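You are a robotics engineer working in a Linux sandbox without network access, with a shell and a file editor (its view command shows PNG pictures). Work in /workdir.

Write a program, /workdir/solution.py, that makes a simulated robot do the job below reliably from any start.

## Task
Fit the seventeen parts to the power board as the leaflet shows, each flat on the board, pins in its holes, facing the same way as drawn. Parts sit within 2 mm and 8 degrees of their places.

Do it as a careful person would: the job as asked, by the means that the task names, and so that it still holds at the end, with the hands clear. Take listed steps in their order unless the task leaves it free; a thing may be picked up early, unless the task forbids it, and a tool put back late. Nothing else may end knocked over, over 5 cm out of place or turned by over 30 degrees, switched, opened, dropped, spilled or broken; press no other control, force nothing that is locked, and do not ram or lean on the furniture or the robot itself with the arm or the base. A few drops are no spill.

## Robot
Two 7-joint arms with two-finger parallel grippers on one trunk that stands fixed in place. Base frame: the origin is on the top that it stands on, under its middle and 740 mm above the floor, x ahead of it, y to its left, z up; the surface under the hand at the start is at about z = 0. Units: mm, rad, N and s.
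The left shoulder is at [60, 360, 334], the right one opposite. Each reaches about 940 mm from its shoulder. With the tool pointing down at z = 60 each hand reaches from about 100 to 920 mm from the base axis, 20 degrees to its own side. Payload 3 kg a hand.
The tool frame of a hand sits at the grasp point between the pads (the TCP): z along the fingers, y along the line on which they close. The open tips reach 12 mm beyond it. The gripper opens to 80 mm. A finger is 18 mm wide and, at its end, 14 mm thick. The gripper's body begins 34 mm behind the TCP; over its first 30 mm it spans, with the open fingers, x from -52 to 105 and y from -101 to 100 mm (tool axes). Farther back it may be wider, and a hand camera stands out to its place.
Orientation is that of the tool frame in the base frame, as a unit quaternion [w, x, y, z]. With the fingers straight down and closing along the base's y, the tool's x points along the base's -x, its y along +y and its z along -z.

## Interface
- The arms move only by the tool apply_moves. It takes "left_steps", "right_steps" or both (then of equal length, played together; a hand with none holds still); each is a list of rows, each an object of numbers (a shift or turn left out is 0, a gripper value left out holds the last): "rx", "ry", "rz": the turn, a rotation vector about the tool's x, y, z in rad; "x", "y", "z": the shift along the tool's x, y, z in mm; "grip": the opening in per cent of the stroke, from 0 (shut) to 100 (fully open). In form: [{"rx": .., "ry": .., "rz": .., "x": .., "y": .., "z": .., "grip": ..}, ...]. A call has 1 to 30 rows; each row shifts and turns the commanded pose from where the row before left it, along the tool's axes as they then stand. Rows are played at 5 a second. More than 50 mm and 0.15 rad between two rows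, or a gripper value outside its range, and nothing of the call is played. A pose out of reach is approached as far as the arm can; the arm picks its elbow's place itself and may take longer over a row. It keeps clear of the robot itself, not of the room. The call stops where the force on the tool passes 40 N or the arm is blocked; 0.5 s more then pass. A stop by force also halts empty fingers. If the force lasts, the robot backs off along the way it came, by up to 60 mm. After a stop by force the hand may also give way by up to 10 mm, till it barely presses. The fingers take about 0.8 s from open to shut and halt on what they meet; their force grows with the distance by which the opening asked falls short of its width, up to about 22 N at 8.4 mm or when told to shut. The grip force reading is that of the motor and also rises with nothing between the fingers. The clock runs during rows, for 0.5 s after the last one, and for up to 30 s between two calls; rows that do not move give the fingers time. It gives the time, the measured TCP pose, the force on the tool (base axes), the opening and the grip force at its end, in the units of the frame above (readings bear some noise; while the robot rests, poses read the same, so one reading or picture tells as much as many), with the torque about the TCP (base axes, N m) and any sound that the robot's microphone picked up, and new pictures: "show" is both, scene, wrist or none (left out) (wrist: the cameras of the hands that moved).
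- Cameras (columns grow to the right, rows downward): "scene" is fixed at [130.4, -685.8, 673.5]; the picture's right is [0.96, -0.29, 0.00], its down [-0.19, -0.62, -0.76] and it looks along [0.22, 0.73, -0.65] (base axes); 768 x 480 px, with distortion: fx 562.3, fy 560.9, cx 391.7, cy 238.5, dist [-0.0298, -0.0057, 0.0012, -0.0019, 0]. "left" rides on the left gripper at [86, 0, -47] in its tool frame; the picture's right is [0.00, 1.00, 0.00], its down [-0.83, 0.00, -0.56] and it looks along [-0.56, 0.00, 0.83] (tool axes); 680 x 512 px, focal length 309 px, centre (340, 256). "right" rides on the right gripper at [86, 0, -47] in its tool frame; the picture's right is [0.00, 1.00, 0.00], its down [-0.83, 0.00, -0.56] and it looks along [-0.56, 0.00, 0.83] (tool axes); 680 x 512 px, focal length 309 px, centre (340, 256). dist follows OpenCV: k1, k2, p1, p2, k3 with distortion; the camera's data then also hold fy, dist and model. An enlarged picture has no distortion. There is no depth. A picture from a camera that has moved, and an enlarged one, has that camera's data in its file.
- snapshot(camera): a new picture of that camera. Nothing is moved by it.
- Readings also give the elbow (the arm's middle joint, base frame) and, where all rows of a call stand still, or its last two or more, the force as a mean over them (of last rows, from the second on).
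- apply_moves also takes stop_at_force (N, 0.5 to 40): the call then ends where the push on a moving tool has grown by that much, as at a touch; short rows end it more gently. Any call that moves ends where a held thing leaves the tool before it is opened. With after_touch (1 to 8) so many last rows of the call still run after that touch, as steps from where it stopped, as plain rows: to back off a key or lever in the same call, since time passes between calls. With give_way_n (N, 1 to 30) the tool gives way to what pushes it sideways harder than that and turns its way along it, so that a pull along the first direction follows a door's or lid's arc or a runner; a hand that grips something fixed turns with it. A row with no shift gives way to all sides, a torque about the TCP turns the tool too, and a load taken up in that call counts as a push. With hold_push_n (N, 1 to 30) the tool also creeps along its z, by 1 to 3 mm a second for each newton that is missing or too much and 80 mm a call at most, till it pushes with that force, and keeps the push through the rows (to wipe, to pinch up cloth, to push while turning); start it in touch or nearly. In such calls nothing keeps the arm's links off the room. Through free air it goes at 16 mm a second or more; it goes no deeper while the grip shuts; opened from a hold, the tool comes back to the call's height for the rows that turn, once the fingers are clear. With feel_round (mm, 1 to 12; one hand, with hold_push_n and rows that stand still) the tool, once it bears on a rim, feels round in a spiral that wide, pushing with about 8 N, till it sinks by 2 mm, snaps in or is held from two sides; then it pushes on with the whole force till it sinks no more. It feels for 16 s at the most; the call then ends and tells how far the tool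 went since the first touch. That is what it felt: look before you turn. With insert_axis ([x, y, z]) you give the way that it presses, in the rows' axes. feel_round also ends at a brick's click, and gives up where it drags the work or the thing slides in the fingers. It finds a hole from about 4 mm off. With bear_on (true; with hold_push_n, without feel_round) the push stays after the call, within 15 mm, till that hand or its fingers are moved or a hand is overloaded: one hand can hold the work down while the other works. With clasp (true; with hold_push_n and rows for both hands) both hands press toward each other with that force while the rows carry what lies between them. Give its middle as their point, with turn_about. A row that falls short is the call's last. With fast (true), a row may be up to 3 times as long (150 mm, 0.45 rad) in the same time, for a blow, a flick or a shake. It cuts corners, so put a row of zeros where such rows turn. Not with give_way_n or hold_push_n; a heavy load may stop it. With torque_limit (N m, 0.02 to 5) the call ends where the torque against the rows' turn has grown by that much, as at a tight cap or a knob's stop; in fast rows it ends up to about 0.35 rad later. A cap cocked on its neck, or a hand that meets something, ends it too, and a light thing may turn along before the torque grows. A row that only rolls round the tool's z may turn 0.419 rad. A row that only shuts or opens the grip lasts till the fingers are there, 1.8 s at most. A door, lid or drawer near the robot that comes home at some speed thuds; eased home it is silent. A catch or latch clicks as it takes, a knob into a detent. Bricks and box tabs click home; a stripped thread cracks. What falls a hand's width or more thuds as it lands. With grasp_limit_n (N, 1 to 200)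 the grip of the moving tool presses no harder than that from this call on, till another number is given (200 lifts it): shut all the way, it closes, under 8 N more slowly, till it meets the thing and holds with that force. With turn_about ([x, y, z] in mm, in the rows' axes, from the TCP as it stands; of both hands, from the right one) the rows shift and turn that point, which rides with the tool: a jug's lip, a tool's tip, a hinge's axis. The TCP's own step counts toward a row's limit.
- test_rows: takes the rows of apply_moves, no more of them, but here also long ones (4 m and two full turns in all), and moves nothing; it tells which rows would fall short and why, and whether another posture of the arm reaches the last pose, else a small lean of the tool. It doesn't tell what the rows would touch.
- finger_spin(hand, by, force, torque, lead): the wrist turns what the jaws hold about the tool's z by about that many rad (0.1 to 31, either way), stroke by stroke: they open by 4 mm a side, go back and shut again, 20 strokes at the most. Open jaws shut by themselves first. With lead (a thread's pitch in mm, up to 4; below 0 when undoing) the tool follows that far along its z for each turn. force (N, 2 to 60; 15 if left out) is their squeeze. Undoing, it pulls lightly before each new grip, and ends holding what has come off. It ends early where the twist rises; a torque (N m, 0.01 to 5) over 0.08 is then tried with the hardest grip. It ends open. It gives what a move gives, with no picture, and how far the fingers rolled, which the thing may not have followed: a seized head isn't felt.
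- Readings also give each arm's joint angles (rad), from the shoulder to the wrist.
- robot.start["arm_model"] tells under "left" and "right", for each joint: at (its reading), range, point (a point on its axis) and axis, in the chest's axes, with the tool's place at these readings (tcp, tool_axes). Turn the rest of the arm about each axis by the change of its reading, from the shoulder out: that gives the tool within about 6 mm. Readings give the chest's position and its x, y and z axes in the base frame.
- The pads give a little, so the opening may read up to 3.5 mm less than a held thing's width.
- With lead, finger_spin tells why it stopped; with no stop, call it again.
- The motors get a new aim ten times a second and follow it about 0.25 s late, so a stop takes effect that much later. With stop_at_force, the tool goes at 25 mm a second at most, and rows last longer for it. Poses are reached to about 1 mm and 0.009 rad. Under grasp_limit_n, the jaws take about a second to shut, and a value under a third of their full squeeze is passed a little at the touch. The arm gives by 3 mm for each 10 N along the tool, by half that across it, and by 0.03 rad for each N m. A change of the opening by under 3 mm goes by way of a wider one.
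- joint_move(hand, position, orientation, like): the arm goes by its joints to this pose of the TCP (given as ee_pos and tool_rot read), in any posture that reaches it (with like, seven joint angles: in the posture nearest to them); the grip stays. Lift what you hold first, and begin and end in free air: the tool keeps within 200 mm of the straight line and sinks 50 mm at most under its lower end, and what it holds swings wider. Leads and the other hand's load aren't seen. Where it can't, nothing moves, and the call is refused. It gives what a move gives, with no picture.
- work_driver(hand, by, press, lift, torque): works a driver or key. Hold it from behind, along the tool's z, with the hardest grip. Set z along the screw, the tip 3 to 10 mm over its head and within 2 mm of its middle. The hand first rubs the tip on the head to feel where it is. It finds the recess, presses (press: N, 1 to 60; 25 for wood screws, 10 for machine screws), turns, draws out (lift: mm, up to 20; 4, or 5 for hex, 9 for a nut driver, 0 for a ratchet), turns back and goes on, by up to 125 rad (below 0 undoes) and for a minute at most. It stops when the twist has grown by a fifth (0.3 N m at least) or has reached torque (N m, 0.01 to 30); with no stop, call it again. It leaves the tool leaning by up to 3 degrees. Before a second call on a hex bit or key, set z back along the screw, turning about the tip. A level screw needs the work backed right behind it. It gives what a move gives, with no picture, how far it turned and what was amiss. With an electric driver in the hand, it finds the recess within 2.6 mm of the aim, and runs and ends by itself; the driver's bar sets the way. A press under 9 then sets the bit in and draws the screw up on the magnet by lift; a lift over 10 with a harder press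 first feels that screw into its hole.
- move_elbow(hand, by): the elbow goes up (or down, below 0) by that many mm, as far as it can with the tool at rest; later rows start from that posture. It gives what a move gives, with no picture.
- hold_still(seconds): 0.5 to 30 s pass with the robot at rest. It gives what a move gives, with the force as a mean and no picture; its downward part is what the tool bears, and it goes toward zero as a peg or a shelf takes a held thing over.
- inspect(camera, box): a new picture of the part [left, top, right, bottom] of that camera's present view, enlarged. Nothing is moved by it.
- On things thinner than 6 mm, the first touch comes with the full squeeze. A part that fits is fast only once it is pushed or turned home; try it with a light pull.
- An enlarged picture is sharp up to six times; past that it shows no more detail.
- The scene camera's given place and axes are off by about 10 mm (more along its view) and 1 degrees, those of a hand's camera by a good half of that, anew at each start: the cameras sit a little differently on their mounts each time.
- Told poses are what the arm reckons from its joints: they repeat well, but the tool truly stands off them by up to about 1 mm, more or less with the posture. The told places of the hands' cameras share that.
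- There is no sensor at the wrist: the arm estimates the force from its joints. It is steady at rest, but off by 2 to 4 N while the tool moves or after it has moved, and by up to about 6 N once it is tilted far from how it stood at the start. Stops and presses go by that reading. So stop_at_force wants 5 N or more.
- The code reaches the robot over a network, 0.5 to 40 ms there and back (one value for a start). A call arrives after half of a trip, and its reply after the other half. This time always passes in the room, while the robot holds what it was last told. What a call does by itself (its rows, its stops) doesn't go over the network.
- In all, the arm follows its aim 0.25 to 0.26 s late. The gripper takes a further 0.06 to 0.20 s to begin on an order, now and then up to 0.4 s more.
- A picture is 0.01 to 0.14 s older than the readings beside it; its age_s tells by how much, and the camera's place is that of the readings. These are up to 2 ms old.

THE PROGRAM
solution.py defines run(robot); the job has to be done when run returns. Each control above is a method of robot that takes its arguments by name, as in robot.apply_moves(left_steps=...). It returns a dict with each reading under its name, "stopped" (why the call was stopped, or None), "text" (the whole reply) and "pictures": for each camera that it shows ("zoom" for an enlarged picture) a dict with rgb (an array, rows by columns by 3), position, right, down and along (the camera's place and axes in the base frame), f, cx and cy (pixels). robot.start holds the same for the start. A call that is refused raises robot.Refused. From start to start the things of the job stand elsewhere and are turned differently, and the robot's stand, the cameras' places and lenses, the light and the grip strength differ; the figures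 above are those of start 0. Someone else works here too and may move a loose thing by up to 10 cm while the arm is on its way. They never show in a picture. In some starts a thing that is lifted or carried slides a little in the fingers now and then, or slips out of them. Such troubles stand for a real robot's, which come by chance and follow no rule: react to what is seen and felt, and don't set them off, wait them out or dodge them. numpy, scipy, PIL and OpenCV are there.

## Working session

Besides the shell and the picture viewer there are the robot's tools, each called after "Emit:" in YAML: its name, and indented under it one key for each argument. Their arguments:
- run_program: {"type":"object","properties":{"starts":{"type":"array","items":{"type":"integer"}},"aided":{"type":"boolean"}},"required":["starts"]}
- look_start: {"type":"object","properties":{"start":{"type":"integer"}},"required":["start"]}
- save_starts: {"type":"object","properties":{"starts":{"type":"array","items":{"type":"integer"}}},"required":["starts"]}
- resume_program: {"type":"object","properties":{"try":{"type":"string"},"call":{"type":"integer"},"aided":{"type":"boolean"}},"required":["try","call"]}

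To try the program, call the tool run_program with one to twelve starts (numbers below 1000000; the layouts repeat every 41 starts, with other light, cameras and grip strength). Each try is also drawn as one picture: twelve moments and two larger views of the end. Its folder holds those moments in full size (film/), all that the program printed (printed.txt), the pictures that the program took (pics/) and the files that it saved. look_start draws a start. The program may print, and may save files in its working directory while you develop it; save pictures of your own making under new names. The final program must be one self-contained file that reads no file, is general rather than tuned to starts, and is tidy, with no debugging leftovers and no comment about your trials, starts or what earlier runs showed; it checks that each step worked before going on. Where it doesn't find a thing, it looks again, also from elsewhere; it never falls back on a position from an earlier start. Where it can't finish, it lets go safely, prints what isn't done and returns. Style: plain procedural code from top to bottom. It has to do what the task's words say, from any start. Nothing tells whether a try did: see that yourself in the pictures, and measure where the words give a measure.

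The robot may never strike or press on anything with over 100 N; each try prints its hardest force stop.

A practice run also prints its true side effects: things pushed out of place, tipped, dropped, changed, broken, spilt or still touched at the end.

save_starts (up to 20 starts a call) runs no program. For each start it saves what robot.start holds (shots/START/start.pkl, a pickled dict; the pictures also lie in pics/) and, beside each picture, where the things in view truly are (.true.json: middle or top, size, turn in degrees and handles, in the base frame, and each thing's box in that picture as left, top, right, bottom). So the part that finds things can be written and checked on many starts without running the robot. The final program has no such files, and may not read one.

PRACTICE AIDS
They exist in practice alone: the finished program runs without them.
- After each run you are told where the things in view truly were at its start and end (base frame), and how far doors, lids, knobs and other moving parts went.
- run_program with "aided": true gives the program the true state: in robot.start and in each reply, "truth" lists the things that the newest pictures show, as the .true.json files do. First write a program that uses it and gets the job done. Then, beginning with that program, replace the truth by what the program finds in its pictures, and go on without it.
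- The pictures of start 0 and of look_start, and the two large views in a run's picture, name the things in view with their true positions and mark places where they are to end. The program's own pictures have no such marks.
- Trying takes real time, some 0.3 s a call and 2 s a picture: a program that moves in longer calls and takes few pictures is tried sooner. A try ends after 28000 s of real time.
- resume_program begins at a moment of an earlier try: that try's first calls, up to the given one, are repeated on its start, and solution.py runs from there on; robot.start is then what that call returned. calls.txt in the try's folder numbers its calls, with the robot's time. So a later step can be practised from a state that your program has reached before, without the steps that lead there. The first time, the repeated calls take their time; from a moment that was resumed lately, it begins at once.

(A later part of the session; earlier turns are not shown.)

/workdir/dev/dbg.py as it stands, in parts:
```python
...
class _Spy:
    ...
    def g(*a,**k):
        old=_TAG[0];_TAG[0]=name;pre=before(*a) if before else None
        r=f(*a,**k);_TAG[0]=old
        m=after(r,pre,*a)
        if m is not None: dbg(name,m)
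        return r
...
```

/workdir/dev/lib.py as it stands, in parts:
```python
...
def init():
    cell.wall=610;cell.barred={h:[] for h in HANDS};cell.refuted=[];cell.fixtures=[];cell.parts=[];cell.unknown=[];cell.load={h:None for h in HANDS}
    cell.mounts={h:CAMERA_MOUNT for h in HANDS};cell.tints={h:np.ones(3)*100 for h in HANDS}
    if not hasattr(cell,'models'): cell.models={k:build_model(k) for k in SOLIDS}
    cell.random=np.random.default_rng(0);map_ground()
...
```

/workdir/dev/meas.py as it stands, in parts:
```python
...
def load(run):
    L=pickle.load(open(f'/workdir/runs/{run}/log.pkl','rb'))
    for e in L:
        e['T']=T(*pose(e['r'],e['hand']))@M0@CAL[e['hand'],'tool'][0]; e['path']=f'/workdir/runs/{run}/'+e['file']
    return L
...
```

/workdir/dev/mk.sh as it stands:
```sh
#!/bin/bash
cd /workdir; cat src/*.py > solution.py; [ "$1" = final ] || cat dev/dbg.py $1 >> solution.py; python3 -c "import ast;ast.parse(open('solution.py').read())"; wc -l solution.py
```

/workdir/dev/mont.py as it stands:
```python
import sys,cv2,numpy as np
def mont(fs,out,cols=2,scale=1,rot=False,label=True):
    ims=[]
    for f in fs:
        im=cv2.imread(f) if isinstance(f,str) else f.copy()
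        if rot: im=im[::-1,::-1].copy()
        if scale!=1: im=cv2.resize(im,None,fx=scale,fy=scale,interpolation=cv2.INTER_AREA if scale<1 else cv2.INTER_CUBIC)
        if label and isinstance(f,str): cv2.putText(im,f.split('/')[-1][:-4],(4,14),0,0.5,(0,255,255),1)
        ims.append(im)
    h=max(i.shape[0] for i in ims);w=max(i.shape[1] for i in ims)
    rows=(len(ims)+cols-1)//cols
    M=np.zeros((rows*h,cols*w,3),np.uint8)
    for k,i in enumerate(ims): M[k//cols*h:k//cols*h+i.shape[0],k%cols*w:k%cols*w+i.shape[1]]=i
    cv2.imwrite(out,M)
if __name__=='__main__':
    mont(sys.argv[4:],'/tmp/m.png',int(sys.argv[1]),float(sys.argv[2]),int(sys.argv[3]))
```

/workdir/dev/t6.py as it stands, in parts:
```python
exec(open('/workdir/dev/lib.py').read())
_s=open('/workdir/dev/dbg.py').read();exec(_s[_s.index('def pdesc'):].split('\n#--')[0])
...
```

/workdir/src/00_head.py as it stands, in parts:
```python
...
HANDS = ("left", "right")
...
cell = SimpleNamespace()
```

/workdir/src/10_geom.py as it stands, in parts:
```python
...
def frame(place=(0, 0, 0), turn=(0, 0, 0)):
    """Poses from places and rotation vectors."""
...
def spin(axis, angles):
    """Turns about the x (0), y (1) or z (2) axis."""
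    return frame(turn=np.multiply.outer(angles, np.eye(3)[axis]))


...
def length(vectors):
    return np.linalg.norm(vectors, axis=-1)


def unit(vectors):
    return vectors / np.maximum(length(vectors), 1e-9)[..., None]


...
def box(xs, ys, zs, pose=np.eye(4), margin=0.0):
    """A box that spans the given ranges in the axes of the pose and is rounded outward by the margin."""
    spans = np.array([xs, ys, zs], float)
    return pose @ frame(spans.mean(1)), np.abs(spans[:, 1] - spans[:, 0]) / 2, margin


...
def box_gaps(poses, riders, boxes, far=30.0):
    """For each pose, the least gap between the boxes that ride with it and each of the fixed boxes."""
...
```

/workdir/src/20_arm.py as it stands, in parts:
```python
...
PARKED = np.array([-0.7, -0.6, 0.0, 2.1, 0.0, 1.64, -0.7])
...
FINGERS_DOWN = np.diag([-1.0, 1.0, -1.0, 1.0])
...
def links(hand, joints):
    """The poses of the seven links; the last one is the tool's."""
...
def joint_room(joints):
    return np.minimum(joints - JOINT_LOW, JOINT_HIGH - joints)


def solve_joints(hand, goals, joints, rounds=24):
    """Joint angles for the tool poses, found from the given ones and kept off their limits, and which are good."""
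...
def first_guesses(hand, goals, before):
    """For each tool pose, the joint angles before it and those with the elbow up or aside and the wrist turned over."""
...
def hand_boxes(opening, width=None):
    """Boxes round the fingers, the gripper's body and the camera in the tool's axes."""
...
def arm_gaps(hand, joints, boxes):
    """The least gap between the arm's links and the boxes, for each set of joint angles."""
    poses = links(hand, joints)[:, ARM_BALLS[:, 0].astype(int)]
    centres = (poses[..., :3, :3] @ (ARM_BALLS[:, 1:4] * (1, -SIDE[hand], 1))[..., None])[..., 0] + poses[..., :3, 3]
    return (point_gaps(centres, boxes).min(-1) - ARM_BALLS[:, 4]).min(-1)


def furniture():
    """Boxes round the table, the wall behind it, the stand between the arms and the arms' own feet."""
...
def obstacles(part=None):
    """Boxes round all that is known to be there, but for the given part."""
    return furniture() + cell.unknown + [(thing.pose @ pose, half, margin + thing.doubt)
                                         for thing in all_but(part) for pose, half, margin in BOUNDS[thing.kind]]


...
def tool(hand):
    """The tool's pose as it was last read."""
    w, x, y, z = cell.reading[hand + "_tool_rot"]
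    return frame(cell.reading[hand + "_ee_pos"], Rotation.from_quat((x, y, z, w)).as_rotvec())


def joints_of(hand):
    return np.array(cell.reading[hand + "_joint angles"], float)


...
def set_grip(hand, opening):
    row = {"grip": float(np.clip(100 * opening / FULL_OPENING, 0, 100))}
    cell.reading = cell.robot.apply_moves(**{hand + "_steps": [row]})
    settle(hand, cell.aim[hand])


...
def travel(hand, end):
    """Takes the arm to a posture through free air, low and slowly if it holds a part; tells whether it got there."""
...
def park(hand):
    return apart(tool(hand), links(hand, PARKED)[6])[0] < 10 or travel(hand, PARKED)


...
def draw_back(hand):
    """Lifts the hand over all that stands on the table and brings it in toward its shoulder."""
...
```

```bash
cd /workdir; cat > /tmp/a.py <<'E'
exec(open('/workdir/dev/lib.py').read())
init();F=furniture();rows=[]
for f in sorted(glob.glob('/workdir/runs/014_*/log.pkl')):
    for e in pickle.load(open(f,'rb')):
        if e['tag'] in('pick_up','insert','examine'):
            R=hand_boxes(e['width']);g=np.array([box_gaps(e['tool'][None],[r],F[2:],60.)[0] for r in R[6:]])
            i,j=np.unravel_index(g.argmin(),g.shape);rows.append((round(g.min()),e['hand'][0],int(i),int(j),e['tag'][:3]))
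print(len(rows),' '.join(str(r).replace(' ','').replace("'",'') for r in sorted(rows)[:50]))
E
python3 /tmp/a.py; cat runs/014_*/dbg.txt | grep SHORT | sed -e 's/, /,/g' -e 's/  */ /g' | cut -c1-260 | awk 'NR%3==1'
```

```text
1448 (-32,l,4,6,pic) (-25,l,4,10,ins) (-25,l,4,10,ins) (-24,r,4,10,ins) (-24,r,4,10,ins) (-22,r,4,10,ins) (-22,r,4,10,ins) (-19,l,4,6,pic) (-15,r,1,10,ins) (-14,l,4,6,exa) (-13,l,4,6,exa) (-13,l,4,6,pic) (-10,l,4,10,ins) (-9,l,4,6,exa) (-9,r,3,10,pic) (-8,l,4,6,pic) (-8,r,3,10,pic) (-8,r,3,10,pic) (-8,r,3,10,pic) (-7,r,1,10,pic) (-7,r,3,6,exa) (-7,r,4,10,ins) (-4,r,4,6,ins) (-3,l,4,6,exa) (-3,r,3,10,exa) (-2,l,1,6,exa) (-2,l,1,6,exa) (-2,r,4,6,ins) (-1,l,1,6,exa) (-1,r,3,6,pic) (0,l,3,10,pic) (0,l,4,10,pic) (1,r,4,6,pic) (2,l,4,6,pic) (2,l,4,6,pic) (3,l,4,10,exa) (3,r,1,10,exa) (3,r,3,10,exa) (3,r,4,10,pic) (4,l,4,6,pic) (4,l,4,10,exa) (5,l,3,6,pic) (5,r,2,1,pic) (5,r,4,10,pic) (6,r,3,10,exa) (6,r,3,10,pic) (7,l,1,1,pic) (7,l,3,10,exa) (7,r,3,10,exa) (7,r,3,10,exa)
[556|71|106] SHORT 393 left [4.24,0.02] [ 327.3 -235.5 68.1] [0.9,0.94,0.12,1.37,0.52,1.32,-2.41] []
[857|147|146] SHORT 572 right [4.64,0.01] [271.1 167.3 65.6] [0.49,0.72,0.61,1.97,0.13,0.82,-2.14] []
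[1070|341|250] SHORT 676 right [8.88,0.0] [ 191.3 -338.8 40. ] [-1.67,-0.72,1.9,2.94,1.12,1.33,-0.48] []
[1104|346|255] SHORT 697 right [31.32,0.0] [ 191.5 -338.8 18. ] [-1.67,-0.72,1.89,2.94,1.12,1.33,-0.47] []
[837|72|141] SHORT 550 right [5.2,0.02] [260.4 187.5 63.3] [1.17,0.55,0.05,2.09,-0.07,0.5,-0.3] ['head pan,tilt: [0.007,1.133]']
[934|74|149] SHORT 580 right [4.21,0.01] [262.7 190.2 63. ] [0.71,0.63,0.49,2.05,-0.51,0.59,-3.16] ['head pan,tilt: [0.007,1.133]']
```

```bash
cd /workdir; cat > /tmp/x.py <<'E'
def _run(robot):
    vars(cell).update(robot=robot, reading=robot.start, wall=610, fixtures=[], parts=[], barred={h:[] for h in HANDS}, load=dict.fromkeys(HANDS))
    cell.aim={h:tool(h) for h in HANDS};s=int(os.getcwd().split('start')[-1]);rng=np.random.default_rng(s)
    cell.unknown=[box((150,700),(-1200,1200),(0,290))]
    for h in HANDS: draw_back(h)
    for h in HANDS: park(h)
    c=pickle.load(open(f'/workdir/runs/014_start0/cell.pkl','rb'));cell.fixtures=c['fixtures'];cell.unknown=c['unknown']+[box((330,700),(-370,900),(0,60)),box((140,700),(-200,900),(0,40))]
    h='right';out=[];set_grip(h,30)
    B=[b for b in obstacles() if b[2]<60];S=[b for b in obstacles() if b[2]>=60]
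    def fine(q):
        T=links(h,q)[6]
        return (joint_room(q).min()>0.05 and T[2,2]<-.55 and abs(T[2,1])<.35 and T[2,3]<130 and length(T[:2,3]-(60,-360))<290 and T[0,3]>70 and arm_gaps(h,q[None],B)[0]>15 and arm_gaps(h,q[None],S)[0]>-8
            and box_gaps(T[None],hand_boxes(30),B).min()>9 and box_gaps(T[None],hand_boxes(30),[b for b in S if b[2]<100]).min()>0)
    while cell.reading['clock']<200:
        a=rng.uniform(-1.2,1.2);r=rng.uniform(170,260)
        g=frame((60+r*np.cos(a),-360+r*np.sin(a),rng.uniform(50,90)),(0,0,rng.uniform(0,6.3)))@FINGERS_DOWN@spin(1,rng.uniform(-.5,.9))
        q,ok=solve_joints(h,g[None],first_guesses(h,g[None],PARKED)[0,[1,1,2,3,4,5][(s//41)%6]]);q=q[0]
        if not ok[0] or not fine(q) or arm_gaps(h,q[None],S)[0]<20 or not travel(h,q): continue
        for k in range(50):
            q0=joints_of(h);T0=links(h,q0)[6];inward=np.r_[unit((60,-360)-T0[:2,3]),-.3]
            for _ in range(60):
                T=frame(rng.normal(size=3)*14+inward*9)@T0@frame(turn=rng.normal(size=3)*(.08,.1,.3))
                p,ok=solve_joints(h,T[None],q0+rng.normal(size=7)*.12,4);p=p[0]
                if fine(p) and fine((p+q0)/2) and np.abs(p-q0).max()<.7: break
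            else: break
            T=links(h,p)[6];x,y,z,w=Rotation.from_matrix(T[:3,:3]).as_quat().tolist()
            try: cell.reading=robot.r.joint_move(hand=h,position=T[:3,3].tolist(),orientation=[w,x,y,z],like=p.tolist());out.append((h,q0,p,joints_of(h),cell.reading['stopped']))
            except robot.Refused as e: out.append((h,q0,p,None,str(e)))
            if cell.reading['clock']>200: break
        pickle.dump(out,open('probe.pkl','wb'))
        if time.process_time()>100: break
    print(len(out))
E
dev/mk.sh /tmp/x.py
```

```text
1999 solution.py
```

Emit:
run_program:
  starts: [0,41,82,123,164,205]
  aided: true

```text
start 0: the program ran to its end; ended at 201 s after 202 calls; force stops 0; side effects: none; picture: runs/015_start0/film.png
truly, at the start (base frame, mm): heat sink middle [253.0, 431.0, 16.0], turned 28.0 degrees; heat sink middle [474.0, 347.0, 7.0], turned 95.0 degrees; transformer middle [321.0, 476.0, 18.0], turned -9.0 degrees; striped relay middle [221.0, 307.0, 10.0], turned -38.0 degrees; striped relay middle [201.0, 382.0, 11.0], turned -106.0 degrees; striped relay middle [173.0, 234.0, 11.0], turned -25.0 degrees; terminal block middle [359.0, 227.0, 7.0], turned 32.0 degrees; terminal block middle [201.0, 418.0, 7.0], turned 86.0 degrees; terminal block middle [233.0, 236.0, 7.0], turned -13.0 degrees; can capacitor middle [171.0, -71.0, 11.0], turned -46.0 degrees; can capacitor middle [353.0, -247.0, 32.0], turned -155.0 degrees; ring choke middle [368.0, -327.0, 15.0], turned 51.0 degrees; film capacitor middle [217.0, -90.0, 6.0], turned 90.0 degrees; film capacitor middle [221.0, 75.0, 6.0], turned 116.0 degrees; round buzzer middle [419.0, -212.0, 8.0], turned -76.0 degrees; wide white socket middle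 [225.0, 147.0, 10.0], turned 64.0 degrees
truly, at the end (base frame, mm): heat sink middle [253.0, 431.0, 16.0], turned 28.0 degrees; heat sink middle [474.0, 347.0, 7.0], turned 95.0 degrees; transformer middle [321.0, 476.0, 18.0], turned -9.0 degrees; striped relay middle [221.0, 307.0, 10.0], turned -38.0 degrees; terminal block middle [359.0, 227.0, 7.0], turned 32.0 degrees; can capacitor middle [171.0, -71.0, 11.0], turned -46.0 degrees; film capacitor middle [217.0, -90.0, 6.0], turned 90.0 degrees; film capacitor middle [221.0, 75.0, 6.0], turned 116.0 degrees; wide white socket middle [225.0, 147.0, 10.0], turned 64.0 degrees; small red socket middle [210.0, -168.0, 5.0], turned -19.0 degrees; pink kitting pad middle [310.0, -164.0, 9.0], turned -92.0 degrees
188
201 2 0

start 41: the program ran to its end; ended at 201 s after 205 calls; force stops 0; side effects: none; picture: runs/015_start41/film.png
truly, at the start (base frame, mm): heat sink middle [253.0, 431.0, 16.0], turned 28.0 degrees; heat sink middle [474.0, 347.0, 7.0], turned 95.0 degrees; transformer middle [321.0, 476.0, 18.0], turned -9.0 degrees; striped relay middle [221.0, 307.0, 10.0], turned -38.0 degrees; striped relay middle [173.0, 234.0, 11.0], turned -25.0 degrees; terminal block middle [359.0, 227.0, 7.0], turned 32.0 degrees; terminal block middle [233.0, 237.0, 7.0], turned -13.0 degrees; can capacitor middle [171.0, -71.0, 11.0], turned -46.0 degrees; can capacitor middle [353.0, -247.0, 32.0], turned -155.0 degrees; ring choke middle [368.0, -327.0, 15.0], turned 52.0 degrees; film capacitor middle [217.0, -90.0, 6.0], turned 90.0 degrees; film capacitor middle [221.0, 75.0, 6.0], turned 116.0 degrees; round buzzer middle [419.0, -212.0, 8.0], turned -76.0 degrees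; wide white socket middle [225.0, 147.0, 10.0], turned 64.0 degrees; small red socket middle [210.0, -167.0, 5.0], turned -19.0 degrees; leaflet middle [558.0, 78.0, 133.0], turned -79.0 degrees
truly, at the end (base frame, mm): heat sink middle [253.0, 431.0, 16.0], turned 28.0 degrees; heat sink middle [474.0, 347.0, 7.0], turned 95.0 degrees; transformer middle [321.0, 476.0, 18.0], turned -9.0 degrees; striped relay middle [221.0, 307.0, 10.0], turned -38.0 degrees; striped relay middle [173.0, 234.0, 11.0], turned -25.0 degrees; terminal block middle [359.0, 227.0, 7.0], turned 32.0 degrees; terminal block middle [233.0, 237.0, 7.0], turned -13.0 degrees; can capacitor middle [171.0, -71.0, 11.0], turned -46.0 degrees; can capacitor middle [353.0, -247.0, 32.0], turned -155.0 degrees; film capacitor middle [217.0, -90.0, 6.0], turned 90.0 degrees; film capacitor middle [221.0, 75.0, 6.0], turned 116.0 degrees; round buzzer middle [419.0, -212.0, 8.0], turned -76.0 degrees; wide white socket middle [225.0, 147.0, 10.0], turned 64.0 degrees; pink kitting pad middle [311.0, -164.0, 9.0], turned -92.0 degrees
191
201 2 0

start 82: the program ran to its end; ended at 200 s after 197 calls; force stops 0; side effects: none; picture: runs/015_start82/film.png
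truly, at the start (base frame, mm): heat sink middle [253.0, 431.0, 16.0], turned 28.0 degrees; heat sink middle [474.0, 347.0, 7.0], turned 95.0 degrees; transformer middle [321.0, 476.0, 18.0], turned -9.0 degrees; striped relay middle [221.0, 307.0, 10.0], turned -38.0 degrees; striped relay middle [173.0, 234.0, 11.0], turned -25.0 degrees; terminal block middle [359.0, 227.0, 7.0], turned 32.0 degrees; terminal block middle [233.0, 237.0, 7.0], turned -13.0 degrees; can capacitor middle [171.0, -71.0, 11.0], turned -46.0 degrees; can capacitor middle [353.0, -247.0, 32.0], turned -155.0 degrees; ring choke middle [368.0, -327.0, 15.0], turned 52.0 degrees; film capacitor middle [217.0, -90.0, 6.0], turned 90.0 degrees; film capacitor middle [221.0, 75.0, 6.0], turned 116.0 degrees; round buzzer middle [419.0, -212.0, 8.0], turned -76.0 degrees; wide white socket middle [225.0, 147.0, 10.0], turned 64.0 degrees; small red socket middle [210.0, -167.0, 5.0], turned -19.0 degrees; leaflet middle [558.0, 78.0, 133.0], turned -79.0 degrees
truly, at the end (base frame, mm): heat sink middle [253.0, 431.0, 16.0], turned 28.0 degrees; heat sink middle [474.0, 347.0, 7.0], turned 95.0 degrees; transformer middle [321.0, 476.0, 18.0], turned -9.0 degrees; striped relay middle [221.0, 307.0, 10.0], turned -38.0 degrees; striped relay middle [173.0, 234.0, 11.0], turned -25.0 degrees; terminal block middle [359.0, 227.0, 7.0], turned 32.0 degrees; terminal block middle [233.0, 237.0, 7.0], turned -13.0 degrees; can capacitor middle [171.0, -71.0, 11.0], turned -46.0 degrees; can capacitor middle [353.0, -247.0, 32.0], turned -155.0 degrees; ring choke middle [368.0, -327.0, 15.0], turned 52.0 degrees; film capacitor middle [217.0, -90.0, 6.0], turned 90.0 degrees; film capacitor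 middle [221.0, 75.0, 6.0], turned 116.0 degrees; round buzzer middle [419.0, -212.0, 8.0], turned -76.0 degrees; wide white socket middle [225.0, 147.0, 10.0], turned 64.0 degrees; small red socket middle [210.0, -167.0, 5.0], turned -19.0 degrees; pink kitting pad middle [311.0, -164.0, 9.0], turned -92.0 degrees
181
200 2 0

start 123: the program ran to its end; ended at 200 s after 239 calls; force stops 0; side effects: none; picture: runs/015_start123/film.png
truly, at the start (base frame, mm): heat sink middle [253.0, 431.0, 16.0], turned 28.0 degrees; heat sink middle [474.0, 347.0, 7.0], turned 95.0 degrees; transformer middle [321.0, 476.0, 18.0], turned -9.0 degrees; striped relay middle [221.0, 307.0, 10.0], turned -38.0 degrees; striped relay middle [201.0, 382.0, 11.0], turned -106.0 degrees; striped relay middle [173.0, 234.0, 11.0], turned -25.0 degrees; terminal block middle [359.0, 227.0, 7.0], turned 32.0 degrees; terminal block middle [201.0, 418.0, 7.0], turned 86.0 degrees; terminal block middle [233.0, 236.0, 7.0], turned -13.0 degrees; can capacitor middle [171.0, -71.0, 11.0], turned -46.0 degrees; can capacitor middle [353.0, -247.0, 32.0], turned -155.0 degrees; ring choke middle [368.0, -327.0, 15.0], turned 51.0 degrees; film capacitor middle [217.0, -90.0, 6.0], turned 90.0 degrees; film capacitor middle [221.0, 75.0, 6.0], turned 116.0 degrees; round buzzer middle [419.0, -212.0, 8.0], turned -76.0 degrees; wide white socket middle [225.0, 147.0, 10.0], turned 64.0 degrees
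truly, at the end (base frame, mm): heat sink middle [253.0, 431.0, 16.0], turned 28.0 degrees; heat sink middle [474.0, 347.0, 7.0], turned 95.0 degrees; transformer middle [321.0, 476.0, 18.0], turned -9.0 degrees; striped relay middle [221.0, 307.0, 10.0], turned -38.0 degrees; striped relay middle [201.0, 382.0, 11.0], turned -106.0 degrees; striped relay middle [173.0, 234.0, 11.0], turned -25.0 degrees; terminal block middle [359.0, 227.0, 7.0], turned 32.0 degrees; terminal block middle [201.0, 418.0, 7.0], turned 86.0 degrees; terminal block middle [233.0, 236.0, 7.0], turned -13.0 degrees; can capacitor middle [171.0, -71.0, 11.0], turned -46.0 degrees; can capacitor middle [353.0, -247.0, 32.0], turned -155.0 degrees; ring choke middle [368.0, -327.0, 15.0], turned 51.0 degrees; film capacitor middle [217.0, -90.0, 6.0], turned 90.0 degrees; film capacitor middle [221.0, 75.0, 6.0], turned 116.0 degrees; round buzzer middle [419.0, -212.0, 8.0], turned -76.0 degrees; wide white socket middle [225.0, 147.0, 10.0], turned 64.0 degrees
225
200 2 0

start 164: the program ran to its end; ended at 201 s after 237 calls; force stops 0; side effects: none; picture: runs/015_start164/film.png
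truly, at the start (base frame, mm): heat sink middle [253.0, 431.0, 16.0], turned 28.0 degrees; heat sink middle [474.0, 347.0, 7.0], turned 95.0 degrees; transformer middle [321.0, 476.0, 18.0], turned -9.0 degrees; striped relay middle [221.0, 307.0, 10.0], turned -38.0 degrees; striped relay middle [201.0, 382.0, 11.0], turned -106.0 degrees; striped relay middle [173.0, 234.0, 11.0], turned -25.0 degrees; terminal block middle [359.0, 227.0, 7.0], turned 32.0 degrees; terminal block middle [201.0, 418.0, 7.0], turned 86.0 degrees; terminal block middle [233.0, 236.0, 7.0], turned -13.0 degrees; can capacitor middle [171.0, -71.0, 11.0], turned -46.0 degrees; can capacitor middle [353.0, -247.0, 32.0], turned -155.0 degrees; film capacitor middle [217.0, -90.0, 6.0], turned 90.0 degrees; film capacitor middle [221.0, 75.0, 6.0], turned 116.0 degrees; round buzzer middle [419.0, -212.0, 8.0], turned -76.0 degrees; wide white socket middle [225.0, 147.0, 10.0], turned 64.0 degrees; small red socket middle [210.0, -168.0, 5.0], turned -19.0 degrees
truly, at the end (base frame, mm): heat sink middle [253.0, 431.0, 16.0], turned 28.0 degrees; heat sink middle [474.0, 347.0, 7.0], turned 95.0 degrees; transformer middle [321.0, 476.0, 18.0], turned -9.0 degrees; striped relay middle [221.0, 307.0, 10.0], turned -38.0 degrees; striped relay middle [201.0, 382.0, 11.0], turned -106.0 degrees; striped relay middle [173.0, 234.0, 11.0], turned -25.0 degrees; terminal block middle [359.0, 227.0, 7.0], turned 32.0 degrees; terminal block middle [233.0, 236.0, 7.0], turned -13.0 degrees; can capacitor middle [171.0, -71.0, 11.0], turned -46.0 degrees; can capacitor middle [353.0, -247.0, 32.0], turned -155.0 degrees; ring choke middle [368.0, -327.0, 15.0], turned 51.0 degrees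; film capacitor middle [217.0, -90.0, 6.0], turned 90.0 degrees; film capacitor middle [221.0, 75.0, 6.0], turned 116.0 degrees; round buzzer middle [419.0, -212.0, 8.0], turned -76.0 degrees; wide white socket middle [225.0, 147.0, 10.0], turned 64.0 degrees; small red socket middle [210.0, -168.0, 5.0], turned -19.0 degrees
218
201 3 0

start 205: the program ran to its end; ended at 200 s after 252 calls; force stops 0; side effects: none; picture: runs/015_start205/film.png
truly, at the start (base frame, mm): heat sink middle [253.0, 431.0, 16.0], turned 28.0 degrees; heat sink middle [474.0, 347.0, 7.0], turned 95.0 degrees; transformer middle [321.0, 476.0, 18.0], turned -9.0 degrees; striped relay middle [221.0, 307.0, 10.0], turned -38.0 degrees; striped relay middle [201.0, 382.0, 11.0], turned -106.0 degrees; striped relay middle [173.0, 234.0, 11.0], turned -25.0 degrees; terminal block middle [359.0, 227.0, 7.0], turned 32.0 degrees; terminal block middle [201.0, 418.0, 7.0], turned 86.0 degrees; terminal block middle [233.0, 237.0, 7.0], turned -13.0 degrees; can capacitor middle [171.0, -71.0, 11.0], turned -46.0 degrees; can capacitor middle [353.0, -247.0, 32.0], turned -155.0 degrees; ring choke middle [368.0, -327.0, 15.0], turned 52.0 degrees; film capacitor middle [217.0, -90.0, 6.0], turned 90.0 degrees; film capacitor middle [221.0, 75.0, 6.0], turned 116.0 degrees; round buzzer middle [419.0, -212.0, 8.0], turned -76.0 degrees; wide white socket middle [225.0, 147.0, 10.0], turned 64.0 degrees
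truly, at the end (base frame, mm): heat sink middle [253.0, 431.0, 16.0], turned 28.0 degrees; heat sink middle [474.0, 347.0, 7.0], turned 95.0 degrees; transformer middle [321.0, 476.0, 18.0], turned -9.0 degrees; striped relay middle [221.0, 307.0, 10.0], turned -38.0 degrees; striped relay middle [173.0, 234.0, 11.0], turned -25.0 degrees; terminal block middle [359.0, 227.0, 7.0], turned 32.0 degrees; terminal block middle [233.0, 237.0, 7.0], turned -13.0 degrees; can capacitor middle [171.0, -71.0, 11.0], turned -46.0 degrees; film capacitor middle [217.0, -90.0, 6.0], turned 90.0 degrees; film capacitor middle [221.0, 75.0, 6.0], turned 116.0 degrees; round buzzer middle [419.0, -212.0, 8.0], turned -76.0 degrees; wide white socket middle [225.0, 147.0, 10.0], turned 64.0 degrees; small red socket middle [210.0, -167.0, 5.0], turned -19.0 degrees; pink kitting pad middle [311.0, -164.0, 9.0], turned -92.0 degrees
239
200 3 0
```

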